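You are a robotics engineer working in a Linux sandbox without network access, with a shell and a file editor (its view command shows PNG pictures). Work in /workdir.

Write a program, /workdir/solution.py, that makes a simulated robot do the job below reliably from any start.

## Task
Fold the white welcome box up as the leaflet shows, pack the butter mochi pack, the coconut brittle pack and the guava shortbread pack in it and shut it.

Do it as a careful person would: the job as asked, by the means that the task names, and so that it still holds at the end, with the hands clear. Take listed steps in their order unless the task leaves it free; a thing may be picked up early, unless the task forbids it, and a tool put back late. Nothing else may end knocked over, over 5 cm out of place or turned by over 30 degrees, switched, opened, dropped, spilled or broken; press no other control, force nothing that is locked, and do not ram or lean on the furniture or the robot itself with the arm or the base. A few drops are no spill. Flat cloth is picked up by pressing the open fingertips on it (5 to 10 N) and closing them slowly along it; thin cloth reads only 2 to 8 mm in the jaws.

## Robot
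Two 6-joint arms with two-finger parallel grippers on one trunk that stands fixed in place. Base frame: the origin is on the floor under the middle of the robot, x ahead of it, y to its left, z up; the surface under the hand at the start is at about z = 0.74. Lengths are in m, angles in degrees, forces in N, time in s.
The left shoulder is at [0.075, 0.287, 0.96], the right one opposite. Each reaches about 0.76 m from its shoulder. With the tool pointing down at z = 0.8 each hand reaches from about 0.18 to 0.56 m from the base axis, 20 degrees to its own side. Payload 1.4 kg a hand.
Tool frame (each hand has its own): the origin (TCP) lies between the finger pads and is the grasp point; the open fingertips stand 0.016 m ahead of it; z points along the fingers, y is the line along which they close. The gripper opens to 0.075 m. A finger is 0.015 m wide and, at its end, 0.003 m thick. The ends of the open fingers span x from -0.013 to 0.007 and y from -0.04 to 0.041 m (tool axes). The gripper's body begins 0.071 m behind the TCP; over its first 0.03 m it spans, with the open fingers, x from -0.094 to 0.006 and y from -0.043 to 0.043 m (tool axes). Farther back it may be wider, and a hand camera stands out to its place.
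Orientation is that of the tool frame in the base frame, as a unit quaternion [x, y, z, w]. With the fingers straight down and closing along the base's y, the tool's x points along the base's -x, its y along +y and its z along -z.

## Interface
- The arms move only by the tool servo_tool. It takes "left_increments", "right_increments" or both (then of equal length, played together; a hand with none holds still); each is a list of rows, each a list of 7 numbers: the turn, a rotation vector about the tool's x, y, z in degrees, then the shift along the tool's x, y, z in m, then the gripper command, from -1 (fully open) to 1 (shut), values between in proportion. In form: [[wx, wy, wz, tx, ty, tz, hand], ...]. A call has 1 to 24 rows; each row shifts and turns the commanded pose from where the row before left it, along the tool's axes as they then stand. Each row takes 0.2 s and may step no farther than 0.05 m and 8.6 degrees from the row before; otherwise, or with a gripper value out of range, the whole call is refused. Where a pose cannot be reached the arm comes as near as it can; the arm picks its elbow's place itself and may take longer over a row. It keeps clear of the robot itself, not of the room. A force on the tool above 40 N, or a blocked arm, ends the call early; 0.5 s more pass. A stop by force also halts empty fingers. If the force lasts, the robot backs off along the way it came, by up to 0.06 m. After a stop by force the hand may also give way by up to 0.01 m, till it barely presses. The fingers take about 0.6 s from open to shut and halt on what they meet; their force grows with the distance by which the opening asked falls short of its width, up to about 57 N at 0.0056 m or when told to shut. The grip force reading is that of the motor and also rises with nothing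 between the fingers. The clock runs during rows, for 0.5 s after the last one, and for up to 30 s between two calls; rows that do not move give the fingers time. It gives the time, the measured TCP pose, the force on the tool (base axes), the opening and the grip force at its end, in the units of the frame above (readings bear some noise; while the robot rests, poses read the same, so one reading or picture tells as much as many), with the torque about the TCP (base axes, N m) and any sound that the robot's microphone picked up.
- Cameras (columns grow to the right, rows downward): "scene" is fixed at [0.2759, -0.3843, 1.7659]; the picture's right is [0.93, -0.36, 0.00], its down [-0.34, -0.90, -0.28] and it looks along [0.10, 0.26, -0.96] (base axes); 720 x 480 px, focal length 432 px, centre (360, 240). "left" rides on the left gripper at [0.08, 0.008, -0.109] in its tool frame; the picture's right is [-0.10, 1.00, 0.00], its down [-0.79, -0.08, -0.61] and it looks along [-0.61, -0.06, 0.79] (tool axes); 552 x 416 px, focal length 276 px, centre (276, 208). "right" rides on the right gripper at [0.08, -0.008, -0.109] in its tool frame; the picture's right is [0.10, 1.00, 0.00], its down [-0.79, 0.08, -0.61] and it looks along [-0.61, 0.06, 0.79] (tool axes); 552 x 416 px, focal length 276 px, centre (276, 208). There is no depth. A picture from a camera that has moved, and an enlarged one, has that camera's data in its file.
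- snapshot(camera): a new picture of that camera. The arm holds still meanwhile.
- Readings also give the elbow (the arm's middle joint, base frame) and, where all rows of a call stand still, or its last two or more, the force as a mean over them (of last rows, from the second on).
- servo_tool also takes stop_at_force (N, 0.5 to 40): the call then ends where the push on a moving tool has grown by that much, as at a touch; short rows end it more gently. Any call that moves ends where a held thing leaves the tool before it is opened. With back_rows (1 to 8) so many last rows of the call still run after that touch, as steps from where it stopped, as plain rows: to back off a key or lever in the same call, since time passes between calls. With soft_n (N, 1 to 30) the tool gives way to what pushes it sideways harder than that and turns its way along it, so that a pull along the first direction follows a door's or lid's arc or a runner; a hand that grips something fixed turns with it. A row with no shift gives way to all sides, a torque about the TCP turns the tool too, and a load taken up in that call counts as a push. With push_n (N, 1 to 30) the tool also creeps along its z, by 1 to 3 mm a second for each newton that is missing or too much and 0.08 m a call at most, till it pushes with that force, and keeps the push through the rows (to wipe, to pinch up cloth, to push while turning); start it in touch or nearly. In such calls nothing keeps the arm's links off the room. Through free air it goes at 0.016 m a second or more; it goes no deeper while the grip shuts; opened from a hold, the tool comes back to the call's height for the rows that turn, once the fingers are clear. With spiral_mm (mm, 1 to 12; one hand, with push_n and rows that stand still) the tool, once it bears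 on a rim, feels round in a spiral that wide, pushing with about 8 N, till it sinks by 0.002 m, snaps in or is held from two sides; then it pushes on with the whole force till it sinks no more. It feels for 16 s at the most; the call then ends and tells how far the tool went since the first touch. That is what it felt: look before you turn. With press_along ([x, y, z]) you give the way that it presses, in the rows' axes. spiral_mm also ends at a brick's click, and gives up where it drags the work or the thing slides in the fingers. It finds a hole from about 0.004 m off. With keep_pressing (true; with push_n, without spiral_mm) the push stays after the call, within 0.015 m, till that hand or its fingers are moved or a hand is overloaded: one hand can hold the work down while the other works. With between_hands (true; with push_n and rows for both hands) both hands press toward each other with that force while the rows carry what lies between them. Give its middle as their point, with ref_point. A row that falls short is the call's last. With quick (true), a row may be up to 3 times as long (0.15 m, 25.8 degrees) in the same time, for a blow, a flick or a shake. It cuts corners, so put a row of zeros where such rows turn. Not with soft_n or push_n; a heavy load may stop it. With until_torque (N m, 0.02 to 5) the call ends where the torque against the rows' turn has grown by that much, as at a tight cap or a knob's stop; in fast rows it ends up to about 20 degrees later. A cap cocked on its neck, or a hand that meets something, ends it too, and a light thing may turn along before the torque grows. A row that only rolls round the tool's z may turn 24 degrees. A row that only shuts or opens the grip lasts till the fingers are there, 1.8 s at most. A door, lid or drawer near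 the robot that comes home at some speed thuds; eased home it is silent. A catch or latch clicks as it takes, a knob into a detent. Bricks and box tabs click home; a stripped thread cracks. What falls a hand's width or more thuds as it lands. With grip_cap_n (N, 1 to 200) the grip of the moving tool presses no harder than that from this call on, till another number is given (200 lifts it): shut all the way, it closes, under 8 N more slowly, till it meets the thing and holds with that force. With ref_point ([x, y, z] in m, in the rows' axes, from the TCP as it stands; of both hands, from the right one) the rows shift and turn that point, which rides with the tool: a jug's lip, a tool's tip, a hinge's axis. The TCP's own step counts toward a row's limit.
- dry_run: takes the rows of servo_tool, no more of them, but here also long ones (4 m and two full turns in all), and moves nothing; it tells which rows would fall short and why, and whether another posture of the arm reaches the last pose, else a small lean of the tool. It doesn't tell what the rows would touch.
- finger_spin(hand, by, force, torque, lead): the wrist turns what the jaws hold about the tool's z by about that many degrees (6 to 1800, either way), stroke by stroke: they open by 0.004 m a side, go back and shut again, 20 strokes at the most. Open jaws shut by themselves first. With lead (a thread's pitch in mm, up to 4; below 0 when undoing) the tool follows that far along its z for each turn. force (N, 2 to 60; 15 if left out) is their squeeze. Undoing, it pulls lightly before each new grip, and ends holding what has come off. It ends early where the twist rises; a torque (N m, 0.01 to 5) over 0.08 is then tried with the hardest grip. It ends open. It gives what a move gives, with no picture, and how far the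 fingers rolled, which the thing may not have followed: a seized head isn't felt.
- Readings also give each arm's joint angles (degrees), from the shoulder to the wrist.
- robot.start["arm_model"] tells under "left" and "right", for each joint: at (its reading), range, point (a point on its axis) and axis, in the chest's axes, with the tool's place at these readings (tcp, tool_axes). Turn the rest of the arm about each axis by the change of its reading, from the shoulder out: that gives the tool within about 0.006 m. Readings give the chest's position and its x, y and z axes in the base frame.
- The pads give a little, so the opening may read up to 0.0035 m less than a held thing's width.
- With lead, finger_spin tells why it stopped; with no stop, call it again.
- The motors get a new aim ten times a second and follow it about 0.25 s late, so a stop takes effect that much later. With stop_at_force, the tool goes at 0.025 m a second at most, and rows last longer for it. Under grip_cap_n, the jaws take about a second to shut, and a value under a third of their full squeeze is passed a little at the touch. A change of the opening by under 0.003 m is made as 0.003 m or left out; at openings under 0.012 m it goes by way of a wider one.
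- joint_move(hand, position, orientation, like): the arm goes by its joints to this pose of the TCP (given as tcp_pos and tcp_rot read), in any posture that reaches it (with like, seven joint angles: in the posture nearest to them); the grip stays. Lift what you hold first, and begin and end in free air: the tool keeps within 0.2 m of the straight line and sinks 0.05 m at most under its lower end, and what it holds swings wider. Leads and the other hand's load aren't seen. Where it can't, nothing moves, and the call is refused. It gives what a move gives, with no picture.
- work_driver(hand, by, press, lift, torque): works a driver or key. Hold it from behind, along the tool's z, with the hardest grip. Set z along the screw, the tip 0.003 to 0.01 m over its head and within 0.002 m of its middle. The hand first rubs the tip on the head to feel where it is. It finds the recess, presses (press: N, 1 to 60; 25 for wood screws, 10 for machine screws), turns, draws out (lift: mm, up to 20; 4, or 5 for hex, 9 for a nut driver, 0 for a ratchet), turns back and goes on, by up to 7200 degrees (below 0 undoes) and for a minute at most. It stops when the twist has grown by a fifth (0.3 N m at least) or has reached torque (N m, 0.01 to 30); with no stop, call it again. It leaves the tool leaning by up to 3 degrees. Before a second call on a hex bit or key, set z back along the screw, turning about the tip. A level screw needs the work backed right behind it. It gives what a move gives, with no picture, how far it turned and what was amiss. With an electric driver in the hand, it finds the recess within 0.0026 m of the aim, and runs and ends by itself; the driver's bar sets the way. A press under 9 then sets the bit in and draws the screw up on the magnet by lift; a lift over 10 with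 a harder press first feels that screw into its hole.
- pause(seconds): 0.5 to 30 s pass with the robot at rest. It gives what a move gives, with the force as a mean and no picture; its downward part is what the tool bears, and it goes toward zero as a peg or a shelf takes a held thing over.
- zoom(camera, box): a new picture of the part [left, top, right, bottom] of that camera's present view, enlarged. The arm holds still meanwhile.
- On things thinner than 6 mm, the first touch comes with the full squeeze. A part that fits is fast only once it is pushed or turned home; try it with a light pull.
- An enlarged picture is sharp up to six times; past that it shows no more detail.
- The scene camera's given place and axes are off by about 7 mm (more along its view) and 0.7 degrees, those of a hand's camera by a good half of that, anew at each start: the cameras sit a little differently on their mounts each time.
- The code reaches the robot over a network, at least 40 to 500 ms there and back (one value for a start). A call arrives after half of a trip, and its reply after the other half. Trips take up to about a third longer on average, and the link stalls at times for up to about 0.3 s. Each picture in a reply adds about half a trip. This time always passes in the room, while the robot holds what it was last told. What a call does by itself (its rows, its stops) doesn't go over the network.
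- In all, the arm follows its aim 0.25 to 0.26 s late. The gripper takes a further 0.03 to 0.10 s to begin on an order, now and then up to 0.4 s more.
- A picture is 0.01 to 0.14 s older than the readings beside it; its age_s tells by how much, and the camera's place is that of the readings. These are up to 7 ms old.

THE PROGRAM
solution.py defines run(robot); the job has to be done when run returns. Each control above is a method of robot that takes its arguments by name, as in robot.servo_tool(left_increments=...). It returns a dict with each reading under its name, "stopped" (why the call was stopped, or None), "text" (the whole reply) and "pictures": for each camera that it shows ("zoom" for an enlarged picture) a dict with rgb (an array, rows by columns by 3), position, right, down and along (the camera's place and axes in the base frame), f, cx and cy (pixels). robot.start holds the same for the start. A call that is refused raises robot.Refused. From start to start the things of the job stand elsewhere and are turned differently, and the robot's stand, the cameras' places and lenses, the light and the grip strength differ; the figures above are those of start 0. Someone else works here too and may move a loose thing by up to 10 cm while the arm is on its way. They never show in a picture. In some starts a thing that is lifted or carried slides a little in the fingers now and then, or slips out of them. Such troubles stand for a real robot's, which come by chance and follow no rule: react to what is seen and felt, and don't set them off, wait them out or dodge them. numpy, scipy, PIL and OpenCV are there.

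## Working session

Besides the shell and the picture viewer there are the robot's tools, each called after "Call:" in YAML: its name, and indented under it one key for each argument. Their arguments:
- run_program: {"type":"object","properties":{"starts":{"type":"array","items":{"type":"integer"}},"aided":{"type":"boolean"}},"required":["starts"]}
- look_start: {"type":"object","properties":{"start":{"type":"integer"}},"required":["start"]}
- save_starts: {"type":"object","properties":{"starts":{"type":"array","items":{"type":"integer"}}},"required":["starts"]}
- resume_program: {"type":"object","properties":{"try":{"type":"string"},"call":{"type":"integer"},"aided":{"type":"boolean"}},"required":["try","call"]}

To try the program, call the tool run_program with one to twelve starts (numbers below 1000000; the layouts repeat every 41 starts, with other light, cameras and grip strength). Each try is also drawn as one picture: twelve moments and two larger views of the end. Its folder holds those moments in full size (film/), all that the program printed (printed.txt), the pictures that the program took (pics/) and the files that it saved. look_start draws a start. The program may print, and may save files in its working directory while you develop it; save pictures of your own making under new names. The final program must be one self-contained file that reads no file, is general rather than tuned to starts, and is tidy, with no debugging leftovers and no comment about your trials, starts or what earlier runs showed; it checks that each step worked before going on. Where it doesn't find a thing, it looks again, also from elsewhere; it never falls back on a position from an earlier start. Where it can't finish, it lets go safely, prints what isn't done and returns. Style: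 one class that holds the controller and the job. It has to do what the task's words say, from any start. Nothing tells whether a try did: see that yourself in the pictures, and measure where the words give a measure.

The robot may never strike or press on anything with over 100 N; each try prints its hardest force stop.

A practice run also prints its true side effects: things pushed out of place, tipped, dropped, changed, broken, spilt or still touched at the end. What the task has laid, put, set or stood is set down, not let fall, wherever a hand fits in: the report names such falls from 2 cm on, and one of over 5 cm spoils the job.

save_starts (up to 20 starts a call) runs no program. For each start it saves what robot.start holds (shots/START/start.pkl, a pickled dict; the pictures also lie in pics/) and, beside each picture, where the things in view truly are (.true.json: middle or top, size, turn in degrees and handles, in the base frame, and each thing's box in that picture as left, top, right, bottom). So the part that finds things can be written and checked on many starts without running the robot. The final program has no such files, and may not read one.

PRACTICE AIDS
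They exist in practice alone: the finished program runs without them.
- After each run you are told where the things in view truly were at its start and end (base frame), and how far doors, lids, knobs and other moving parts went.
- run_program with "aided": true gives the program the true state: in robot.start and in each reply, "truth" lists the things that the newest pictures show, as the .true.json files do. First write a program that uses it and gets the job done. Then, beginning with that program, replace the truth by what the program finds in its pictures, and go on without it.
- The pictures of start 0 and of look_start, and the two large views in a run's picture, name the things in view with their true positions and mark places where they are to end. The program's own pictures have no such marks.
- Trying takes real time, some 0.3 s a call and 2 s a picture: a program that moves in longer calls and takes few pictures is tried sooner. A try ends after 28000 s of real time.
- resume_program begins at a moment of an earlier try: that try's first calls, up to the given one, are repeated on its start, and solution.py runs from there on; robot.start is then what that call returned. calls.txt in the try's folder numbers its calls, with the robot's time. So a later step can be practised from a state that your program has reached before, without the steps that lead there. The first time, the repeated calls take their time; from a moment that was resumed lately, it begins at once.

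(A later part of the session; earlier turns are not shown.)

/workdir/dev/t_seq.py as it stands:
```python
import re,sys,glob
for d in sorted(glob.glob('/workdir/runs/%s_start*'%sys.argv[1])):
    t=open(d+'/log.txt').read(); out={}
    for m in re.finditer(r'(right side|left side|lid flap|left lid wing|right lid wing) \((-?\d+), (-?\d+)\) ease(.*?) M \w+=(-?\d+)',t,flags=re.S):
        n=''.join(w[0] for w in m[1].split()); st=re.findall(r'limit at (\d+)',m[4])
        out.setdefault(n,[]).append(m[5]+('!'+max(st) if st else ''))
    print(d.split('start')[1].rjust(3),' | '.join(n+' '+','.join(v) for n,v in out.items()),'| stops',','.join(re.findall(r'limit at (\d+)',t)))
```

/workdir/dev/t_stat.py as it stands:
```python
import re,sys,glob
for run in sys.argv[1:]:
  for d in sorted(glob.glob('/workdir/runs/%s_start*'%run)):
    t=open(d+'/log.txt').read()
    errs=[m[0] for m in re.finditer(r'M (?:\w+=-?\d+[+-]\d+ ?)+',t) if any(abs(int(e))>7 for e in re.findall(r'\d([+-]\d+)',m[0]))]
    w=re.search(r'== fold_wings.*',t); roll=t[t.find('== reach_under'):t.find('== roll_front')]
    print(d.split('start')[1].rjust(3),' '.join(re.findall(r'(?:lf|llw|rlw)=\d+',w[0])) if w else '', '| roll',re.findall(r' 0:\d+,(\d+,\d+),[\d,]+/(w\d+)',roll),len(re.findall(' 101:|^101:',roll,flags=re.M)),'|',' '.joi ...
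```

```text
truly, parts that move: white welcome box right side turns from 90 (shut) to 0 (open) degrees: 0 at the start, 0 to 160.8 on the way, 89.5 at the end; white welcome box front wall turns from 90 (shut) to 0 (open) degrees: -0 at the start, -0 to 90.7 on the way, 89.4 at the end; white welcome box left side turns from 90 (shut) to 0 (open) degrees: 0 at the start, 0 to 161.6 on the way, 90.5 at the end; white welcome box back wall turns from 90 (shut) to 0 (open) degrees: -0 at the start, -0.6 to 90.5 on the way, 88 at the end; white welcome box wall top turns from 90 (shut) to 0 (open) degrees: -0 at the start, -0 to 97.7 on the way, 92.1 at the end; white welcome box right front ear turns from 90 (shut) to 0 (open) degrees: -0 at the start, -78.3 to 155.7 on the way, 89.6 at the end; white welcome box inner wall turns from 90 (shut) to 0 (open) degrees: 0 at the start, 0 to 110.3 on the way, 87 at the end; white welcome box left front ear turns from 90 (shut) to 0 (open) degrees: -0 at the start, -78.9 to 163.7 on the way, 89.6 at the end
get_bearings@53 fold_sides@433 square_sides@542 fold_ears@652 reach_under@679 roll_front@755 pack@887 fold_flap@1012 fold_wings@1369 shut@1477
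 [1477] t2679 [0.451, -0.074] -179.0  bw=88 fw=89 iw=87 lbe=90 lfe=90 llw=98 ls=90 l=94 lf=86 rbe=89 rfe=90 rlw=96 rs=90 wt=92

start 391: the program ran to its end; ended at 2638 s after 1457 calls; force stops 1, the hardest at 40 N; side effects: none; picture: runs/120_start391/film.png
truly, at the start (base frame, m): white welcome box middle [0.369, -0.179, 0.741], turned 158.0 degrees; butter mochi pack middle [0.285, 0.102, 0.751], turned 82.0 degrees; white welcome box inside top [0.368, -0.18, 0.743], turned 158.0 degrees; coconut brittle pack middle [0.504, 0.176, 0.749], turned -98.0 degrees; guava shortbread pack middle [0.516, 0.092, 0.75], turned -87.0 degrees; white welcome box right side middle [0.267, -0.136, 0.741], turned to 0.0 degrees (shut 90.0, open 0.0); white welcome box right front ear middle [0.312, -0.028, 0.741], turned to -0.0 degrees (shut 90.0, open 0.0); white welcome box front wall middle [0.413, -0.072, 0.741], turned to -0.0 degrees (shut 90.0, open 0.0); white welcome box right back ear middle [0.223, -0.243, 0.741], turned to 0.0 degrees (shut 90.0, open 0.0); white welcome box wall top middle [0.424, -0.046, 0.741], turned to -0.0 degrees (shut 90.0, open 0.0); white welcome box back wall middle [0.325, -0.286, 0.741], turned to -0.0 degrees (shut 90.0, open 0.0); white welcome box inner wall middle [0.434, -0.021, 0.741], turned to 0.0 degrees (shut 90.0, open 0.0); white welcome box left side middle [0.471, -0.221, 0.741], turned to 0.0 degrees (shut 90.0, open 0.0); white welcome box left front ear middle [0.516, -0.112, 0.741], turned to -0.0 degrees (shut 90.0, open 0.0); white welcome box left back ear middle [0.427, -0.327, 0.741], turned to 0.0 degrees (shut 90.0, open 0.0); white welcome box right lid wing middle [0.188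, -0.352, 0.741], turned to 0.0 degrees (shut 90.0, open 0.0)
truly, at the end (base frame, m): white welcome box middle [0.448, -0.07, 0.741], turned -178.0 degrees; butter mochi pack middle [0.443, -0.025, 0.754], turned 92.0 degrees; coconut brittle pack middle [0.446, -0.07, 0.752], turned -88.0 degrees; guava shortbread pack middle [0.444, -0.121, 0.753], turned -88.0 degrees; white welcome box right back ear middle [0.391, -0.16, 0.766], turned to 89.4 degrees (shut 90.0, open 0.0); red syrup bottle middle [0.51, -0.615, 0.803], turned -94.0 degrees; white welcome box back wall middle [0.451, -0.163, 0.766], turned to 87.3 degrees (shut 90.0, open 0.0); white welcome box right lid wing middle [0.369, -0.076, 0.773], turned to 96.4 degrees (shut 90.0, open 0.0); white welcome box left back ear middle [0.51, -0.157, 0.765], turned to 89.4 degrees (shut 90.0, open 0.0); blue syrup bottle middle [0.51, -0.697, 0.803], turned -87.0 degrees; white welcome box right side middle [0.362, -0.073, 0.766], turned to 89.4 degrees (shut 90.0, open 0.0); white welcome box lid middle [0.449, -0.077, 0.791], turned to 91.5 degrees (shut 90.0, open 0.0)
truly, parts that move: white welcome box right side turns from 90 (shut) to 0 (open) degrees: 0 at the start, 0 to 160.7 on the way, 89.4 at the end; white welcome box right front ear turns from 90 (shut) to 0 (open) degrees: -0 at the start, -78.2 to 155.8 on the way, 89.6 at the end; white welcome box front wall turns from 90 (shut) to 0 (open) degrees: -0 at the start, -0 to 90.9 on the way, 89.4 at the end; white welcome box right back ear turns from 90 (shut) to 0 (open) degrees: 0 at the start, -78.2 to 155 on the way, 89.4 at the end; white welcome box wall top turns from 90 (shut) to 0 (open) degrees: -0 at the start, -0 to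 97.7 on the way, 92.2 at the end; white welcome box back wall turns from 90 (shut) to 0 (open) degrees: -0 at the start, -0.4 to 90.5 on the way, 87.3 at the end; white welcome box inner wall turns from 90 (shut) to 0 (open) degrees: 0 at the start, 0 to 110.3 on the way, 86.9 at the end; white welcome box left side turns from 90 (shut) to 0 (open) degrees: 0 at the start, 0 to 160.7 on the way, 90 at the end
get_bearings@49 fold_sides@386 square_sides@495 fold_ears@602 reach_under@629 roll_front@707 pack@838 fold_flap@960 fold_wings@1349 shut@1457
 [1457] t2637 [0.448, -0.07] -178.0  bw=87 fw=89 iw=87 lbe=89 lfe=90 llw=97 ls=90 l=92 lf=88 rbe=89 rfe=90 rlw=96 rs=89 wt=92

start 224: the program ran to its end; ended at 2732 s after 1589 calls; force stops 1, the hardest at 52 N; side effects: none; picture: runs/120_start224/film.png
truly, at the start (base frame, m): white welcome box middle [0.424, -0.077, 0.741], turned -165.0 degrees; butter mochi pack middle [0.336, 0.244, 0.751], turned -109.0 degrees; white welcome box inside top [0.424, -0.079, 0.743], turned -165.0 degrees; coconut brittle pack middle [0.468, 0.259, 0.749], turned 150.0 degrees; guava shortbread pack middle [0.439, 0.164, 0.75], turned 90.0 degrees; white welcome box right side middle [0.317, -0.105, 0.741], turned to 0.0 degrees (shut 90.0, open 0.0); white welcome box right front ear middle [0.287, 0.009, 0.741], turned to -0.0 degrees (shut 90.0, open 0.0); white welcome box front wall middle [0.394, 0.035, 0.741], turned to -0.0 degrees (shut 90.0, open 0.0); white welcome box wall top middle [0.387, 0.062, 0.741], turned to -0.0 degrees (shut 90.0, open 0.0); white welcome box right back ear middle [0.346, -0.216, 0.741], turned to 0.0 degrees (shut 90.0, open 0.0); white welcome box inner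 wall middle [0.381, 0.088, 0.741], turned to 0.0 degrees (shut 90.0, open 0.0); white welcome box back wall middle [0.453, -0.189, 0.741], turned to -0.0 degrees (shut 90.0, open 0.0); white welcome box left side middle [0.531, -0.049, 0.741], turned to 0.0 degrees (shut 90.0, open 0.0); white welcome box left front ear middle [0.501, 0.065, 0.741], turned to -0.0 degrees (shut 90.0, open 0.0); white welcome box left back ear middle [0.56, -0.16, 0.741], turned to 0.0 degrees (shut 90.0, open 0.0); white welcome box right lid wing middle [0.384, -0.324, 0.741], turned to 0.0 degrees (shut 90.0, open 0.0)
truly, at the end (base frame, m): white welcome box middle [0.45, -0.02, 0.741], turned 177.0 degrees; butter mochi pack middle [0.453, 0.026, 0.754], turned -93.0 degrees; white welcome box inside top [0.449, -0.022, 0.743], turned 177.0 degrees; coconut brittle pack middle [0.45, -0.022, 0.752], turned 88.0 degrees; guava shortbread pack middle [0.448, -0.073, 0.753], turned 87.0 degrees; red syrup bottle middle [0.56, -0.515, 0.803], turned -94.0 degrees; blue syrup bottle middle [0.56, -0.597, 0.803], turned -87.0 degrees; white welcome box right back ear middle [0.386, -0.106, 0.766], turned to 89.4 degrees (shut 90.0, open 0.0); white welcome box right front ear middle [0.396, 0.071, 0.766], turned to 89.6 degrees (shut 90.0, open 0.0); white welcome box wall top middle [0.454, 0.068, 0.789], turned to 92.4 degrees (shut 90.0, open 0.0); white welcome box back wall middle [0.445, -0.113, 0.766], turned to 87.3 degrees (shut 90.0, open 0.0); white welcome box front wall middle [0.454, 0.071, 0.766], turned to 89.4 degrees (shut 90.0, open 0.0); white welcome box inner wall middle [0.453, 0.064, 0.766], turned to 86.8 degrees (shut 90.0, open 0.0); white welcome box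 lid flap middle [0.453, 0.06, 0.772], turned to 87.5 degrees (shut 90.0, open 0.0); yellow syrup bottle middle [0.56, -0.679, 0.803], turned -84.0 degrees
truly, parts that move: white welcome box right side turns from 90 (shut) to 0 (open) degrees: 0 at the start, 0 to 160.6 on the way, 89.5 at the end; white welcome box right front ear turns from 90 (shut) to 0 (open) degrees: -0 at the start, -77.8 to 154.5 on the way, 89.6 at the end; white welcome box front wall turns from 90 (shut) to 0 (open) degrees: -0 at the start, -0 to 90.6 on the way, 89.4 at the end; white welcome box wall top turns from 90 (shut) to 0 (open) degrees: -0 at the start, -0 to 97.7 on the way, 92.4 at the end; white welcome box right back ear turns from 90 (shut) to 0 (open) degrees: 0 at the start, -77.8 to 158.5 on the way, 89.4 at the end; white welcome box inner wall turns from 90 (shut) to 0 (open) degrees: 0 at the start, 0 to 109.6 on the way, 86.8 at the end; white welcome box back wall turns from 90 (shut) to 0 (open) degrees: -0 at the start, -0.6 to 90.6 on the way, 87.3 at the end; white welcome box left side turns from 90 (shut) to 0 (open) degrees: 0 at the start, 0 to 160.8 on the way, 90 at the end
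get_bearings@41 fold_sides@544 square_sides@651 fold_ears@756 reach_under@785 roll_front@862 pack@974 fold_flap@1065 fold_wings@1496 shut@1589
 [1589] t2732 [0.45, -0.02] 177.0  bw=87 fw=89 iw=87 lbe=89 lfe=90 llw=99 ls=90 l=92 lf=88 rbe=89 rfe=90 rlw=88 rs=90 wt=92

start 265: the program ran to its end; ended at 2439 s after 1464 calls; force stops 1, the hardest at 46 N; side effects: none; picture: runs/120_start265/film.png
truly, at the start (base frame, m): white welcome box middle [0.424, -0.077, 0.741], turned -165.0 degrees; butter mochi pack middle [0.336, 0.244, 0.751], turned -109.0 degrees; white welcome box inside top [0.424, -0.079, 0.743], turned -165.0 degrees; coconut brittle pack middle [0.468, 0.259, 0.749], turned 150.0 degrees; guava shortbread pack middle [0.439, 0.164, 0.75], turned 90.0 degrees; white welcome box right front ear middle [0.287, 0.009, 0.741], turned to -0.0 degrees (shut 90.0, open 0.0); white welcome box right side middle [0.317, -0.105, 0.741], turned to 0.0 degrees (shut 90.0, open 0.0); white welcome box front wall middle [0.394, 0.035, 0.741], turned to -0.0 degrees (shut 90.0, open 0.0); white welcome box wall top middle [0.387, 0.062, 0.741], turned to -0.0 degrees (shut 90.0, open 0.0); white welcome box inner wall middle [0.381, 0.088, 0.741], turned to 0.0 degrees (shut 90.0, open 0.0); white welcome box right back ear middle [0.346, -0.216, 0.741], turned to 0.0 degrees (shut 90.0, open 0.0); white welcome box back wall middle [0.453, -0.189, 0.741], turned to -0.0 degrees (shut 90.0, open 0.0); white welcome box left front ear middle [0.501, 0.065, 0.741], turned to -0.0 degrees (shut 90.0, open 0.0); white welcome box left side middle [0.531, -0.049, 0.741], turned to 0.0 degrees (shut 90.0, open 0.0); white welcome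 box right lid wing middle [0.384, -0.324, 0.741], turned to 0.0 degrees (shut 90.0, open 0.0); white welcome box left back ear middle [0.56, -0.16, 0.741], turned to 0.0 degrees (shut 90.0, open 0.0)
truly, at the end (base frame, m): white welcome box middle [0.444, -0.029, 0.741], turned 178.0 degrees; butter mochi pack middle [0.444, 0.02, 0.754], turned -94.0 degrees; white welcome box inside top [0.444, -0.031, 0.743], turned 178.0 degrees; coconut brittle pack middle [0.446, -0.029, 0.752], turned 86.0 degrees; guava shortbread pack middle [0.445, -0.08, 0.753], turned 89.0 degrees; red syrup bottle middle [0.56, -0.515, 0.803], turned -94.0 degrees; white welcome box right back ear middle [0.381, -0.115, 0.766], turned to 89.5 degrees (shut 90.0, open 0.0); blue syrup bottle middle [0.56, -0.597, 0.803], turned -87.0 degrees; white welcome box right front ear middle [0.39, 0.061, 0.766], turned to 89.6 degrees (shut 90.0, open 0.0); white welcome box back wall middle [0.441, -0.122, 0.766], turned to 87.3 degrees (shut 90.0, open 0.0); white welcome box wall top middle [0.447, 0.06, 0.789], turned to 92.3 degrees (shut 90.0, open 0.0); white welcome box front wall middle [0.447, 0.063, 0.766], turned to 89.4 degrees (shut 90.0, open 0.0); white welcome box lid flap middle [0.447, 0.051, 0.775], turned to 88.2 degrees (shut 90.0, open 0.0); white welcome box inner wall middle [0.447, 0.056, 0.766], turned to 86.9 degrees (shut 90.0, open 0.0); yellow syrup bottle middle [0.56, -0.679, 0.803], turned -84.0 degrees
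truly, parts that move: white welcome box right front ear turns from 90 (shut) to 0 (open) degrees: -0 at the start, -78.2 to 155.4 on the way, 89.6 at the end; white welcome box right side turns from 90 (shut) to 0 (open) degrees: 0 at the start, 0 to 160.7 on the way, 89.5 at the end; white welcome box front wall turns from 90 (shut) to 0 (open) degrees: -0 at the start, -0 to 91 on the way, 89.4 at the end; white welcome box wall top turns from 90 (shut) to 0 (open) degrees: -0 at the start, -0 to 98.4 on the way, 92.3 at the end; white welcome box inner wall turns from 90 (shut) to 0 (open) degrees: 0 at the start, 0 to 109.7 on the way, 86.9 at the end; white welcome box right back ear turns from 90 (shut) to 0 (open) degrees: 0 at the start, -78.1 to 157.3 on the way, 89.5 at the end; white welcome box back wall turns from 90 (shut) to 0 (open) degrees: -0 at the start, -0.9 to 90.5 on the way, 87.3 at the end; white welcome box left front ear turns from 90 (shut) to 0 (open) degrees: -0 at the start, -51.5 to 157.7 on the way, 89.6 at the end
get_bearings@41 fold_sides@461 square_sides@568 fold_ears@670 reach_under@699 roll_front@775 pack@888 fold_flap@1012 fold_wings@1372 shut@1464
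 [1464] t2439 [0.444, -0.029] 178.0  bw=87 fw=89 iw=87 lbe=89 lfe=90 llw=99 ls=90 l=91 lf=88 rbe=90 rfe=90 rlw=88 rs=90 wt=92

start 306: the program ran to its end; ended at 2135 s after 1511 calls; force stops 1, the hardest at 49 N; side effects: none; picture: runs/120_start306/film.png
truly, at the start (base frame, m): white welcome box middle [0.424, -0.077, 0.741], turned -165.0 degrees; butter mochi pack middle [0.336, 0.244, 0.751], turned -109.0 degrees; white welcome box inside top [0.424, -0.078, 0.743], turned -165.0 degrees; coconut brittle pack middle [0.468, 0.259, 0.749], turned 150.0 degrees; guava shortbread pack middle [0.439, 0.164, 0.75], turned 90.0 degrees; white welcome box right side middle [0.317, -0.105, 0.741], turned to 0.0 degrees (shut 90.0, open 0.0); white welcome box right front ear middle [0.287, 0.009, 0.741], turned to -0.0 degrees (shut 90.0, open 0.0); white welcome box front wall middle [0.394, 0.035, 0.741], turned to -0.0 degrees (shut 90.0, open 0.0); white welcome box right back ear middle [0.346, -0.216, 0.741], turned to 0.0 degrees (shut 90.0, open 0.0); white welcome box wall top middle [0.387, 0.062, 0.741], turned to -0.0 degrees (shut 90.0, open 0.0); white welcome box inner wall middle [0.381, 0.088, 0.741], turned to 0.0 degrees (shut 90.0, open 0.0); white welcome box back wall middle [0.453, -0.189, 0.741], turned to -0.0 degrees (shut 90.0, open 0.0); white welcome box left side middle [0.531, -0.049, 0.741], turned to 0.0 degrees (shut 90.0, open 0.0); white welcome box left front ear middle [0.501, 0.065, 0.741], turned to -0.0 degrees (shut 90.0, open 0.0); white welcome box left back ear middle [0.56, -0.16, 0.741], turned to 0.0 degrees (shut 90.0, open 0.0); white welcome box right lid wing middle [0.384,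 -0.324, 0.741], turned to 0.0 degrees (shut 90.0, open 0.0)
truly, at the end (base frame, m): white welcome box middle [0.444, -0.025, 0.741], turned 178.0 degrees; butter mochi pack middle [0.447, 0.02, 0.754], turned -92.0 degrees; white welcome box inside top [0.444, -0.027, 0.743], turned 178.0 degrees; coconut brittle pack middle [0.449, -0.026, 0.752], turned 87.0 degrees; guava shortbread pack middle [0.445, -0.077, 0.753], turned 88.0 degrees; red syrup bottle middle [0.56, -0.515, 0.803], turned -94.0 degrees; white welcome box right back ear middle [0.381, -0.112, 0.766], turned to 89.4 degrees (shut 90.0, open 0.0); blue syrup bottle middle [0.56, -0.597, 0.803], turned -87.0 degrees; white welcome box right front ear middle [0.389, 0.065, 0.766], turned to 89.6 degrees (shut 90.0, open 0.0); white welcome box back wall middle [0.441, -0.118, 0.766], turned to 87.5 degrees (shut 90.0, open 0.0); white welcome box wall top middle [0.447, 0.063, 0.789], turned to 92.3 degrees (shut 90.0, open 0.0); white welcome box front wall middle [0.447, 0.066, 0.766], turned to 89.4 degrees (shut 90.0, open 0.0); white welcome box inner wall middle [0.447, 0.059, 0.766], turned to 86.8 degrees (shut 90.0, open 0.0); white welcome box lid flap middle [0.447, 0.055, 0.766], turned to 86.0 degrees (shut 90.0, open 0.0); yellow syrup bottle middle [0.56, -0.679, 0.803], turned -84.0 degrees
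truly, parts that move: white welcome box right side turns from 90 (shut) to 0 (open) degrees: 0 at the start, 0 to 161.3 on the way, 89.6 at the end; white welcome box right front ear turns from 90 (shut) to 0 (open) degrees: -0 at the start, -78.9 to 155.2 on the way, 89.6 at the end; white welcome box front wall turns from 90 (shut) to 0 (open) degrees: -0 at the start, -0 to 90.6 on the way, 89.4 at the end; white welcome box right back ear turns from 90 (shut) to 0 (open) degrees: 0 at the start, -78.9 to 161.4 on the way, 89.4 at the end; white welcome box wall top turns from 90 (shut) to 0 (open) degrees: -0 at the start, -0 to 97.5 on the way, 92.3 at the end; white welcome box inner wall turns from 90 (shut) to 0 (open) degrees: 0 at the start, 0 to 109.8 on the way, 86.8 at the end; white welcome box back wall turns from 90 (shut) to 0 (open) degrees: -0 at the start, -0.7 to 90.5 on the way, 87.5 at the end; white welcome box left side turns from 90 (shut) to 0 (open) degrees: 0 at the start, 0 to 161.1 on the way, 90.1 at the end
get_bearings@41 fold_sides@489 square_sides@596 fold_ears@702 reach_under@731 roll_front@808 pack@921 fold_flap@1010 fold_wings@1419 shut@1511
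 [1511] t2135 [0.444, -0.025] 178.0  bw=88 fw=89 iw=87 lbe=89 lfe=90 llw=98 ls=90 l=94 lf=86 rbe=89 rfe=90 rlw=88 rs=90 wt=92

start 225: the program ran to its end; ended at 2417 s after 1501 calls; force stops 0; side effects: none; picture: runs/120_start225/film.png
truly, at the start (base frame, m): white welcome box middle [0.484, -0.152, 0.741], turned 175.0 degrees; butter mochi pack middle [0.387, 0.193, 0.751], turned -122.0 degrees; white welcome box inside top [0.484, -0.154, 0.743], turned 175.0 degrees; coconut brittle pack middle [0.597, 0.21, 0.749], turned -13.0 degrees; guava shortbread pack middle [0.512, 0.181, 0.75], turned -169.0 degrees; white welcome box right side middle [0.374, -0.142, 0.741], turned to 0.0 degrees (shut 90.0, open 0.0); white welcome box right front ear middle [0.385, -0.025, 0.741], turned to -0.0 degrees (shut 90.0, open 0.0); white welcome box right back ear middle [0.363, -0.256, 0.741], turned to 0.0 degrees (shut 90.0, open 0.0); white welcome box front wall middle [0.495, -0.037, 0.741], turned to -0.0 degrees (shut 90.0, open 0.0); white welcome box wall top middle [0.498, -0.01, 0.741], turned to -0.0 degrees (shut 90.0, open 0.0); white welcome box back wall middle [0.473, -0.267, 0.741], turned to -0.0 degrees (shut 90.0, open 0.0); white welcome box inner wall middle [0.5, 0.017, 0.741], turned to 0.0 degrees (shut 90.0, open 0.0); white welcome box right lid wing middle [0.362, -0.371, 0.741], turned to 0.0 degrees (shut 90.0, open 0.0); white welcome box left side middle [0.594, -0.163, 0.741], turned to 0.0 degrees (shut 90.0, open 0.0); white welcome box lid middle [0.463, -0.377, 0.741], turned to 0.0 degrees (shut 90.0, open 0.0); white welcome box left front ear middle [0.605, -0.046, 0.741], turned to -0.0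 degrees (shut 90.0, open 0.0)
truly, at the end (base frame, m): white welcome box middle [0.43, -0.069, 0.741], turned -179.0 degrees; butter mochi pack middle [0.433, -0.027, 0.754], turned -92.0 degrees; white welcome box inside top [0.43, -0.071, 0.743], turned -179.0 degrees; coconut brittle pack middle [0.43, -0.072, 0.752], turned 88.0 degrees; guava shortbread pack middle [0.433, -0.122, 0.753], turned -91.0 degrees; white welcome box right back ear middle [0.372, -0.158, 0.766], turned to 89.5 degrees (shut 90.0, open 0.0); white welcome box back wall middle [0.431, -0.161, 0.766], turned to 87.4 degrees (shut 90.0, open 0.0); red syrup bottle middle [0.56, -0.565, 0.803], turned -94.0 degrees; white welcome box left back ear middle [0.491, -0.157, 0.765], turned to 89.5 degrees (shut 90.0, open 0.0); white welcome box right lid wing middle [0.35, -0.074, 0.77], turned to 95.0 degrees (shut 90.0, open 0.0); white welcome box right side middle [0.344, -0.07, 0.766], turned to 89.5 degrees (shut 90.0, open 0.0); white welcome box lid middle [0.43, -0.076, 0.789], turned to 93.2 degrees (shut 90.0, open 0.0); blue syrup bottle middle [0.56, -0.647, 0.803], turned -87.0 degrees
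truly, parts that move: white welcome box right side turns from 90 (shut) to 0 (open) degrees: 0 at the start, 0 to 160.3 on the way, 89.5 at the end; white welcome box right front ear turns from 90 (shut) to 0 (open) degrees: -0 at the start, -76.8 to 153.8 on the way, 89.6 at the end; white welcome box right back ear turns from 90 (shut) to 0 (open) degrees: 0 at the start, -76.7 to 157 on the way, 89.5 at the end; white welcome box front wall turns from 90 (shut) to 0 (open) degrees: -0 at the start, -0 to 90.7 on the way, 89.4 at the end; white welcome box wall top turns from 90 (shut) to 0 (open) degrees: -0 at the start, -0 to 98.2 on the way, 92.6 at the end; white welcome box back wall turns from 90 (shut) to 0 (open) degrees: -0 at the start, -0.4 to 90.5 on the way, 87.4 at the end; white welcome box inner wall turns from 90 (shut) to 0 (open) degrees: 0 at the start, 0 to 109.8 on the way, 86.6 at the end; white welcome box right lid wing turns from 90 (shut) to 0 (open) degrees: 0 at the start, 0 to 162.4 on the way, 95 at the end
get_bearings@41 fold_sides@427 square_sides@534 fold_ears@642 reach_under@669 roll_front@746 pack@906 fold_flap@1058 fold_wings@1394 shut@1501
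 [1501] t2417 [0.43, -0.069] -179.0  bw=87 fw=89 iw=87 lbe=90 lfe=90 llw=96 ls=90 l=93 lf=86 rbe=90 rfe=90 rlw=95 rs=90 wt=93

start 266: the program ran to its end; ended at 2959 s after 1831 calls; force stops 1, the hardest at 40 N; side effects: none; picture: runs/120_start266/film.png
truly, at the start (base frame, m): white welcome box middle [0.484, -0.152, 0.741], turned 175.0 degrees; butter mochi pack middle [0.387, 0.193, 0.751], turned -122.0 degrees; white welcome box inside top [0.484, -0.154, 0.743], turned 175.0 degrees; coconut brittle pack middle [0.597, 0.21, 0.749], turned -13.0 degrees; guava shortbread pack middle [0.512, 0.181, 0.75], turned -169.0 degrees; white welcome box right side middle [0.374, -0.142, 0.741], turned to 0.0 degrees (shut 90.0, open 0.0); white welcome box right front ear middle [0.385, -0.025, 0.741], turned to -0.0 degrees (shut 90.0, open 0.0); white welcome box right back ear middle [0.363, -0.256, 0.741], turned to 0.0 degrees (shut 90.0, open 0.0); white welcome box front wall middle [0.495, -0.037, 0.741], turned to -0.0 degrees (shut 90.0, open 0.0); white welcome box wall top middle [0.498, -0.01, 0.741], turned to -0.0 degrees (shut 90.0, open 0.0); white welcome box back wall middle [0.473, -0.267, 0.741], turned to -0.0 degrees (shut 90.0, open 0.0); white welcome box inner wall middle [0.5, 0.017, 0.741], turned to 0.0 degrees (shut 90.0, open 0.0); white welcome box right lid wing middle [0.362, -0.371, 0.741], turned to 0.0 degrees (shut 90.0, open 0.0); white welcome box left side middle [0.594, -0.163, 0.741], turned to 0.0 degrees (shut 90.0, open 0.0); white welcome box lid middle [0.463, -0.377, 0.741], turned to 0.0 degrees (shut 90.0, open 0.0); white welcome box left front ear middle [0.605, -0.046, 0.741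], turned to -0.0 degrees (shut 90.0, open 0.0)
truly, at the end (base frame, m): white welcome box middle [0.409, 0.152, 0.741], turned 177.0 degrees; butter mochi pack middle [0.412, 0.195, 0.754], turned -94.0 degrees; white welcome box inside top [0.408, 0.15, 0.743], turned 177.0 degrees; coconut brittle pack middle [0.406, 0.151, 0.752], turned 87.0 degrees; guava shortbread pack middle [0.404, 0.097, 0.753], turned -93.0 degrees; white welcome box lid flap middle [0.399, -0.034, 0.949], turned to 58.8 degrees (shut 90.0, open 0.0); white welcome box right lid wing middle [0.321, 0.011, 0.865], turned to 95.7 degrees (shut 90.0, open 0.0); white welcome box lid middle [0.4, -0.009, 0.854], turned to 20.9 degrees (shut 90.0, open 0.0); white welcome box left lid wing middle [0.488, 0.001, 0.865], turned to 73.5 degrees (shut 90.0, open 0.0); white welcome box right front ear middle [0.356, 0.243, 0.766], turned to 89.6 degrees (shut 90.0, open 0.0); white welcome box right back ear middle [0.344, 0.069, 0.766], turned to 93.5 degrees (shut 90.0, open 0.0); white welcome box back wall middle [0.403, 0.043, 0.759], turned to 44.8 degrees (shut 90.0, open 0.0); white welcome box wall top middle [0.413, 0.24, 0.79], turned to 85.3 degrees (shut 90.0, open 0.0); white welcome box front wall middle [0.413, 0.244, 0.766], turned to 89.4 degrees (shut 90.0, open 0.0); white welcome box inner wall middle [0.413, 0.237, 0.766], turned to 93.9 degrees (shut 90.0, open 0.0); white welcome box left back ear middle [0.464, 0.062, 0.766], turned to 91.7 degrees (shut 90.0, open 0.0)
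truly, parts that move: white welcome box right side turns from 90 (shut) to 0 (open) degrees: 0 at the start, 0 to 160 on the way, 89.4 at the end; white welcome box right front ear turns from 90 (shut) to 0 (open) degrees: -0 at the start, -75.8 to 153.9 on the way, 89.6 at the end; white welcome box right back ear turns from 90 (shut) to 0 (open) degrees: 0 at the start, -75.8 to 161.6 on the way, 93.5 at the end; white welcome box front wall turns from 90 (shut) to 0 (open) degrees: -0 at the start, -0 to 90.7 on the way, 89.4 at the end; white welcome box wall top turns from 90 (shut) to 0 (open) degrees: -0 at the start, -0 to 98 on the way, 85.3 at the end; white welcome box back wall turns from 90 (shut) to 0 (open) degrees: -0 at the start, -0.6 to 91.2 on the way, 44.8 at the end; white welcome box inner wall turns from 90 (shut) to 0 (open) degrees: 0 at the start, 0 to 110 on the way, 93.9 at the end; white welcome box right lid wing turns from 90 (shut) to 0 (open) degrees: 0 at the start, 0 to 167.8 on the way, 95.7 at the end
get_bearings@41 fold_sides@409 square_sides@515 fold_ears@625 reach_under@652 roll_front@729 pack@879 fold_flap@1031 fold_wings@1419 FAIL the lid would not stay shut
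 [1831] t2958 [0.409, 0.152] 177.0  bw=45 fw=89 iw=94 lbe=92 lfe=90 llw=74 ls=89 l=21 lf=59 rbe=94 rfe=90 rlw=96 rs=89 wt=85

start 115: the program ran to its end; ended at 2385 s after 1603 calls; force stops 2, the hardest at 40 N; side effects: none; picture: runs/120_start115/film.png
truly, at the start (base frame, m): white welcome box middle [0.472, -0.082, 0.741], turned -165.0 degrees; butter mochi pack middle [0.381, 0.182, 0.751], turned -19.0 degrees; white welcome box inside top [0.472, -0.083, 0.743], turned -165.0 degrees; coconut brittle pack middle [0.584, 0.298, 0.749], turned 109.0 degrees; guava shortbread pack middle [0.498, 0.207, 0.75], turned -78.0 degrees; white welcome box right side middle [0.365, -0.111, 0.741], turned to 0.0 degrees (shut 90.0, open 0.0); white welcome box right front ear middle [0.334, 0.002, 0.741], turned to -0.0 degrees (shut 90.0, open 0.0); white welcome box inner wall middle [0.427, 0.082, 0.741], turned to 0.0 degrees (shut 90.0, open 0.0); white welcome box wall top middle [0.434, 0.056, 0.741], turned to -0.0 degrees (shut 90.0, open 0.0); white welcome box front wall middle [0.441, 0.03, 0.741], turned to -0.0 degrees (shut 90.0, open 0.0); white welcome box right back ear middle [0.396, -0.222, 0.741], turned to 0.0 degrees (shut 90.0, open 0.0); white welcome box left front ear middle [0.547, 0.061, 0.741], turned to -0.0 degrees (shut 90.0, open 0.0); white welcome box back wall middle [0.503, -0.193, 0.741], turned to -0.0 degrees (shut 90.0, open 0.0); white welcome box right lid wing middle [0.436, -0.33, 0.741], turned to 0.0 degrees (shut 90.0, open 0.0); white welcome box left side middle [0.579, -0.052, 0.741], turned to 0.0 degrees (shut 90.0, open 0.0); white welcome box lid middle [0.532, -0.3, 0.741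], turned to 0.0 degrees (shut 90.0, open 0.0)
truly, at the end (base frame, m): white welcome box middle [0.439, -0.033, 0.741], turned -178.0 degrees; butter mochi pack middle [0.435, 0.008, 0.754], turned -91.0 degrees; white welcome box inside top [0.439, -0.035, 0.743], turned -178.0 degrees; coconut brittle pack middle [0.438, -0.043, 0.752], turned 92.0 degrees; guava shortbread pack middle [0.443, -0.09, 0.753], turned -87.0 degrees; white welcome box right back ear middle [0.383, -0.124, 0.766], turned to 89.4 degrees (shut 90.0, open 0.0); white welcome box back wall middle [0.443, -0.126, 0.766], turned to 87.4 degrees (shut 90.0, open 0.0); red syrup bottle middle [0.61, -0.515, 0.803], turned -94.0 degrees; blue syrup bottle middle [0.61, -0.597, 0.803], turned -87.0 degrees; white welcome box left back ear middle [0.502, -0.119, 0.765], turned to 89.5 degrees (shut 90.0, open 0.0); white welcome box right lid wing middle [0.358, -0.04, 0.77], turned to 90.6 degrees (shut 90.0, open 0.0); white welcome box right side middle [0.353, -0.036, 0.766], turned to 89.5 degrees (shut 90.0, open 0.0); white welcome box right front ear middle [0.378, 0.053, 0.766], turned to 89.6 degrees (shut 90.0, open 0.0)
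truly, parts that move: white welcome box right side turns from 90 (shut) to 0 (open) degrees: 0 at the start, 0 to 159.6 on the way, 89.5 at the end; white welcome box right front ear turns from 90 (shut) to 0 (open) degrees: -0 at the start, -74.5 to 158.2 on the way, 89.6 at the end; white welcome box inner wall turns from 90 (shut) to 0 (open) degrees: 0 at the start, 0 to 110.5 on the way, 86.8 at the end; white welcome box wall top turns from 90 (shut) to 0 (open) degrees: -0 at the start, -0.1 to 98.4 on the way, 92.4 at the end; white welcome box front wall turns from 90 (shut) to 0 (open) degrees: -0 at the start, -0 to 90.7 on the way, 89.4 at the end; white welcome box right back ear turns from 90 (shut) to 0 (open) degrees: 0 at the start, -74.5 to 154.5 on the way, 89.4 at the end; white welcome box left front ear turns from 90 (shut) to 0 (open) degrees: -0 at the start, -78.7 to 162.6 on the way, 89.6 at the end; white welcome box back wall turns from 90 (shut) to 0 (open) degrees: -0 at the start, -0.1 to 90.5 on the way, 87.4 at the end
get_bearings@41 fold_sides@531 square_sides@635 fold_ears@742 reach_under@769 roll_front@848 pack@961 fold_flap@1115 fold_wings@1495 shut@1603
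 [1603] t2385 [0.439, -0.033] -178.0  bw=87 fw=89 iw=87 lbe=90 lfe=90 llw=96 ls=90 l=93 lf=87 rbe=89 rfe=90 rlw=91 rs=90 wt=92

start 116: the program ran to its end; ended at 2164 s after 1449 calls; force stops 2, the hardest at 47 N; side effects: none; picture: runs/120_start116/film.png
truly, at the start (base frame, m): white welcome box middle [0.387, -0.135, 0.741], turned 162.0 degrees; butter mochi pack middle [0.296, 0.099, 0.751], turned -163.0 degrees; white welcome box inside top [0.387, -0.137, 0.743], turned 162.0 degrees; coconut brittle pack middle [0.491, 0.204, 0.749], turned -90.0 degrees; guava shortbread pack middle [0.529, 0.096, 0.75], turned 113.0 degrees; white welcome box right side middle [0.282, -0.101, 0.741], turned to 0.0 degrees (shut 90.0, open 0.0); white welcome box right front ear middle [0.318, 0.011, 0.741], turned to -0.0 degrees (shut 90.0, open 0.0); white welcome box front wall middle [0.423, -0.025, 0.741], turned to -0.0 degrees (shut 90.0, open 0.0); white welcome box wall top middle [0.431, 0.001, 0.741], turned to -0.0 degrees (shut 90.0, open 0.0); white welcome box right back ear middle [0.247, -0.21, 0.741], turned to 0.0 degrees (shut 90.0, open 0.0); white welcome box inner wall middle [0.439, 0.027, 0.741], turned to 0.0 degrees (shut 90.0, open 0.0); white welcome box back wall middle [0.351, -0.245, 0.741], turned to -0.0 degrees (shut 90.0, open 0.0); white welcome box left side middle [0.492, -0.169, 0.741], turned to 0.0 degrees (shut 90.0, open 0.0); white welcome box left front ear middle [0.528, -0.057, 0.741], turned to -0.0 degrees (shut 90.0, open 0.0); white welcome box left back ear middle [0.457, -0.278, 0.741], turned to 0.0 degrees (shut 90.0, open 0.0); white welcome box right lid wing middle [0.221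, -0.322, 0.741], turned to 0.0 degrees (shut 90.0, open 0.0)
truly, at the end (base frame, m): white welcome box middle [0.451, -0.086, 0.741], turned 178.0 degrees; butter mochi pack middle [0.451, -0.041, 0.754], turned 89.0 degrees; coconut brittle pack middle [0.45, -0.087, 0.752], turned -91.0 degrees; guava shortbread pack middle [0.449, -0.137, 0.753], turned 89.0 degrees; white welcome box right back ear middle [0.389, -0.172, 0.765], turned to 89.4 degrees (shut 90.0, open 0.0); red syrup bottle middle [0.51, -0.615, 0.803], turned -94.0 degrees; white welcome box back wall middle [0.448, -0.178, 0.766], turned to 87.5 degrees (shut 90.0, open 0.0); white welcome box right lid wing middle [0.37, -0.088, 0.768], turned to 93.5 degrees (shut 90.0, open 0.0); white welcome box left back ear middle [0.508, -0.176, 0.765], turned to 89.5 degrees (shut 90.0, open 0.0); white welcome box right side middle [0.365, -0.083, 0.766], turned to 90.1 degrees (shut 90.0, open 0.0); blue syrup bottle middle [0.51, -0.697, 0.803], turned -87.0 degrees; white welcome box lid middle [0.451, -0.093, 0.787], turned to 94.4 degrees (shut 90.0, open 0.0)
truly, parts that move: white welcome box right side turns from 90 (shut) to 0 (open) degrees: 0 at the start, 0 to 161.2 on the way, 90.1 at the end; white welcome box right front ear turns from 90 (shut) to 0 (open) degrees: -0 at the start, -78.9 to 157.5 on the way, 89.6 at the end; white welcome box front wall turns from 90 (shut) to 0 (open) degrees: -0 at the start, -0 to 90.7 on the way, 89.4 at the end; white welcome box wall top turns from 90 (shut) to 0 (open) degrees: -0 at the start, -0.1 to 98.4 on the way, 92.6 at the end; white welcome box right back ear turns from 90 (shut) to 0 (open) degrees: 0 at the start, -78.9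 to 157 on the way, 89.4 at the end; white welcome box inner wall turns from 90 (shut) to 0 (open) degrees: 0 at the start, -0.1 to 109.9 on the way, 86.5 at the end; white welcome box back wall turns from 90 (shut) to 0 (open) degrees: -0 at the start, -0.2 to 90.5 on the way, 87.5 at the end; white welcome box left side turns from 90 (shut) to 0 (open) degrees: 0 at the start, 0 to 161.4 on the way, 90.6 at the end
get_bearings@41 fold_sides@468 square_sides@576 fold_ears@681 reach_under@708 roll_front@790 pack@917 fold_flap@1008 fold_wings@1357 shut@1449
 [1449] t2164 [0.451, -0.086] 178.0  bw=88 fw=89 iw=86 lbe=90 lfe=90 llw=99 ls=91 l=94 lf=85 rbe=89 rfe=90 rlw=94 rs=90 wt=93

start 117: the program ran to its end; ended at 2551 s after 1531 calls; force stops 2, the hardest at 47 N; side effects: none; picture: runs/120_start117/film.png
truly, at the start (base frame, m): white welcome box middle [0.483, -0.066, 0.741], turned 173.0 degrees; butter mochi pack middle [0.332, 0.225, 0.751], turned -15.0 degrees; white welcome box inside top [0.483, -0.067, 0.743], turned 173.0 degrees; coconut brittle pack middle [0.62, 0.198, 0.749], turned 4.0 degrees; guava shortbread pack middle [0.513, 0.217, 0.75], turned -58.0 degrees; white welcome box right front ear middle [0.387, 0.064, 0.741], turned to -0.0 degrees (shut 90.0, open 0.0); white welcome box right side middle [0.373, -0.053, 0.741], turned to 0.0 degrees (shut 90.0, open 0.0); white welcome box right back ear middle [0.36, -0.167, 0.741], turned to 0.0 degrees (shut 90.0, open 0.0); white welcome box inner wall middle [0.503, 0.103, 0.741], turned to 0.0 degrees (shut 90.0, open 0.0); white welcome box wall top middle [0.5, 0.077, 0.741], turned to -0.0 degrees (shut 90.0, open 0.0); white welcome box front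 wall middle [0.497, 0.049, 0.741], turned to -0.0 degrees (shut 90.0, open 0.0); white welcome box right lid wing middle [0.357, -0.282, 0.741], turned to 0.0 degrees (shut 90.0, open 0.0); white welcome box back wall middle [0.47, -0.181, 0.741], turned to -0.0 degrees (shut 90.0, open 0.0); white welcome box lid middle [0.457, -0.29, 0.741], turned to 0.0 degrees (shut 90.0, open 0.0); white welcome box left front ear middle [0.607, 0.038, 0.741], turned to -0.0 degrees (shut 90.0, open 0.0); white welcome box left side middle [0.593, -0.078, 0.741], turned to 0.0 degrees (shut 90.0, open 0.0)
truly, at the end (base frame, m): white welcome box middle [0.434, -0.019, 0.741], turned 180.0 degrees; butter mochi pack middle [0.431, 0.026, 0.754], turned -91.0 degrees; white welcome box inside top [0.434, -0.021, 0.743], turned 180.0 degrees; coconut brittle pack middle [0.432, -0.018, 0.752], turned 88.0 degrees; guava shortbread pack middle [0.434, -0.068, 0.753], turned -90.0 degrees; red syrup bottle middle [0.56, -0.515, 0.803], turned -94.0 degrees; white welcome box right back ear middle [0.374, -0.107, 0.766], turned to 89.4 degrees (shut 90.0, open 0.0); blue syrup bottle middle [0.56, -0.597, 0.803], turned -87.0 degrees; white welcome box back wall middle [0.434, -0.111, 0.766], turned to 87.5 degrees (shut 90.0, open 0.0); white welcome box right front ear middle [0.377, 0.07, 0.766], turned to 89.6 degrees (shut 90.0, open 0.0); white welcome box wall top middle [0.434, 0.07, 0.789], turned to 93.6 degrees (shut 90.0, open 0.0); white welcome box front wall middle [0.434, 0.073, 0.766], turned to 89.4 degrees (shut 90.0, open 0.0); white welcome box inner wall middle [0.434, 0.066, 0.765], turned to 85.5 degrees (shut 90.0, open 0.0); yellow syrup bottle middle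 [0.56, -0.679, 0.803], turned -84.0 degrees; white welcome box lid flap middle [0.434, 0.061, 0.766], turned to 86.0 degrees (shut 90.0, open 0.0)
truly, parts that move: white welcome box right front ear turns from 90 (shut) to 0 (open) degrees: -0 at the start, -77 to 156.1 on the way, 89.6 at the end; white welcome box right side turns from 90 (shut) to 0 (open) degrees: 0 at the start, 0 to 160.3 on the way, 89.6 at the end; white welcome box right back ear turns from 90 (shut) to 0 (open) degrees: 0 at the start, -76.9 to 159.1 on the way, 89.4 at the end; white welcome box inner wall turns from 90 (shut) to 0 (open) degrees: 0 at the start, 0 to 109.6 on the way, 85.5 at the end; white welcome box wall top turns from 90 (shut) to 0 (open) degrees: -0 at the start, -0 to 97.5 on the way, 93.6 at the end; white welcome box front wall turns from 90 (shut) to 0 (open) degrees: -0 at the start, -0 to 90.9 on the way, 89.4 at the end; white welcome box right lid wing turns from 90 (shut) to 0 (open) degrees: 0 at the start, 0 to 161.8 on the way, 87.8 at the end; white welcome box back wall turns from 90 (shut) to 0 (open) degrees: -0 at the start, -0.2 to 90.6 on the way, 87.5 at the end
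get_bearings@41 fold_sides@428 square_sides@531 fold_ears@638 reach_under@665 roll_front@743 pack@937 fold_flap@1028 fold_wings@1420 shut@1531
 [1531] t2551 [0.434, -0.019] 180.0  bw=88 fw=89 iw=86 lbe=90 lfe=90 llw=98 ls=91 l=94 lf=86 rbe=89 rfe=90 rlw=88 rs=90 wt=94
```

```bash
cd /workdir; python dev/t_seq.py 120; python dev/t_stat.py 120 | cut -c1-250; sed -n '/== fold_wings/,$p' runs/120_start268/log.txt | cut -c1-900 | tail -7
```

```text
115 rs 17,30,48,75 | ls 4,15,26,30!40,36!40,38,51,82 | lf 21,38,51,69 | llw 7,25,41,52,97 | rlw 22,40,51,75,99 | stops 40,40
116 rs 18,35,51,60!40,80 | ls 17,29,40,51,86 | lf 21,60 | llw 23,38,51,90!47,100 | rlw 21,44,51,94 | stops 40,47
117 rs 12,28,39,51,79 | ls 13,19!40,31,52,75 | lf 20,60 | llw 4,20,34,52,88!47,99 | rlw 20,36,52,95 | stops 40,47
224 rs 12,26,38,40,64 | ls 4,5,8,26,38,52,75 | lf 22,59 | llw 7,25,39,52,91!52,99 | rlw 20,41,52,91,100 | stops 52
225 rs 15,31,41,44,80 | ls 4,16,29,51,86 | lf 21,45,52,69 | llw 4,20,34,51,97 | rlw 19,36,51,96 | stops 
265 rs 16,33,54,84 | ls 8,16,27,42,52,79 | lf 22,47,73 | llw 7,23,36,52,88!46,99 | rlw 22,54,97 | stops 46
266 rs 16,30,53,82 | ls 16,29,33!40,61,86 | lf 20,45,52,72 | llw 8,21,35,84 | rlw 19,39,51,53,92,99 | stops 40
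268 rs 16,30,48,78 | ls 16,30,57,86 | lf 21,47,71 | llw 20,36,52,98 | rlw 20,36,52,86!41,100 | stops 41
306 rs 15,29,50,79 | ls 8,11,26,38,52,74 | lf 21,61 | llw 8,23,37,89!49,99 | rlw 13,30,51,89,98 | stops 49
309 rs 14,29,51,73 | ls 16,28,54,85 | lf 21,44,70 | llw 20,39,52,77,99 | rlw 20,37,51,75!40,99 | stops 40
350 rs 12,27,44,53,79 | ls 15,26,52,84 | lf 6,25,66 | llw 20,39,52,98 | rlw 8,34,52,85!40,101 | stops 40
391 rs 16,31,52,86 | ls 16,32,52,83 | lf 21,47,71 | llw 22,39,52,98 | rlw 5,20,37,51,85!40,100 | stops 40
115 llw=96 lf=69 rlw=99 | roll [('71,109', 'w9')] 1 | 
116 llw=100 lf=60 rlw=94 | roll [('80,87', 'w18')] 1 | M rs=80-16
117 llw=99 lf=60 rlw=95 | roll [('70,110', 'w9')] 1 | 
224 llw=99 lf=58 rlw=100 | roll [('71,109', 'w9')] 1 | 
225 llw=97 lf=68 rlw=96 | roll [('71,109', 'w10')] 1 | 
265 llw=99 lf=73 rlw=97 | roll [('71,109', 'w9')] 1 | 
266 llw=83 lf=72 rlw=99 | roll [('70,110', 'w9')] 1 | M llw=84+22 M rlw=51-27 M bw=32-28 l=3+31 M bw=44-32 l=21+37 M bw=45-1 l=21+13 M bw=45-33 l=21+39
268 llw=98 lf=71 rlw=100 | roll [('70,108', 'w10')] 1 | M rlw=20+8
306 llw=99 lf=61 rlw=98 | roll [('71,109', 'w9')] 1 | M llw=23+11
309 llw=99 lf=70 rlw=99 | roll [('71,109', 'w9')] 1 | 
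350 llw=98 lf=65 rlw=101 | roll [('70,109', 'w10')] 1 | 
391 llw=97 lf=71 rlw=100 | roll [('70,108', 'w10')] 1 | 
== fold_wings [1341] t2326 [0.472, -0.08] -175.0  fw=89 iw=87 lbe=90 lfe=90 llw=98 ls=90 lf=71 rbe=88 rfe=90 rlw=100 rs=90 wt=93
 Lr78(-17,-3,-1) fw=89+8 iw=87-9;<-26,1,-3> Lr78(-17,-5,-2) fw=89+8 iw=87-9; M rs=90+0; Ll68(-19,-14,-2) fw=89+9 iw=87-9;   grip (35, -7);  Lr74(-25,-13,-1) fw=89+9 iw=87-9;5,-1,71,97,98 d5 F-4<0,-2,0>; 5,4,71,98,98 d8 F-3<-1,3,-1>; 5,7,71,97,98 d2 F-0<2,2,0>; 5,5,71,96,98 d2 F-1; 5,5,71,95,98 d2 F0; 5,5,71,94,98 d5 F1; 5,18,71,95,98 d5 F3; 5,14,71,96,98 d4 F2;  Lr78(-14,-0,-2) fw=89+8 iw=87-9; Lr78(-12,-2,-2) fw=89+8 iw=87-9;<-1,-2,0> Lr69(-13,1,-2) iw=87-9; M bw=32-4 l=4-2;32,4,71,96,98 d4 F-2; 32,4,71,96,98 d3 F-2; 32,4,71,96,98 d3 F-1; 32,6,71,96,98 d1 F-2; 32,8,71,96,98 d1 F-0; 32,10,71,96,98 d1 F0; 32,11,71,96,98 d1 F0; 32,16,71,96,98 d3 F2; 32,33,71,96,98 d1 F2; 32,42,71,96,98 d2 F3; 90,52,71,96,98 d1 F4; 90,59,71,96,98 d1 F4; 90,66,71,96,98 d1 F2;  Ll38(-42,17,-2) iw=87-9;90,67,71,96,98 d2 F-1; 90,67,71,96,98 d2 F-1; 90,71,71,96,98 d0 F0;  [1416] t2465 [0.446, -0.078] -179.0  bw=
90,71,71,96,98 d4 F2; 90,71,71,96,98 d1 F1; 90,71,71,96,98 d1 F1; 90,70,71,96,98 d2 F-3<-1,8,-1>;  [1421] t2473 [0.445, -0.07] -180.0  bw=90 fw=89 iw=87 lbe=90 lfe=90 llw=98 ls=90 l=70 lf=71 rbe=90 rfe=90 rlw=96 rs=90 wt=92
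90,71,71,96,98 d0 F-1; 90,71,76,96,98 d1 F-0; 90,74,92,96,98 d2 F1; 90,74,109,96,98 d1 F3; 88,79,104,96,98 d2 F1; 88,82,95,96,98 d3 F1; 90,86,93,96,98 d7 F1; 90,91,90,96,98 d3 F-2;  [1433] t2496 [0.445, -0.07] -180.0  bw=90 fw=89 iw=87 lbe=90 lfe=90 llw=98 ls=90 l=91 lf=89 rbe=90 rfe=90 rlw=96 rs=90 wt=92
 Lr65(-12,-5,-1) iw=87-9; Lr62(-12,-5,-1) fw=89+9 iw=87-9; Lr64(-11,-4,-1) fw=89+10 iw=87-10; M l=89+2; [1448] t2535 [0.445, -0.069] -180.0  bw=87 fw=89 iw=87 lbe=89 lfe=90 llw=98 ls=90 l=89 lf=89 rbe=89 rfe=90 rlw=96 rs=90 wt=92

== shut [1450] t2543 [0.445, -0.069] -180.0  bw=87 fw=89 iw=87 lbe=89 lfe=90 llw=98 ls=90 l=89 lf=89 rbe=89 rfe=90 rlw=96 rs=90 wt=92
```

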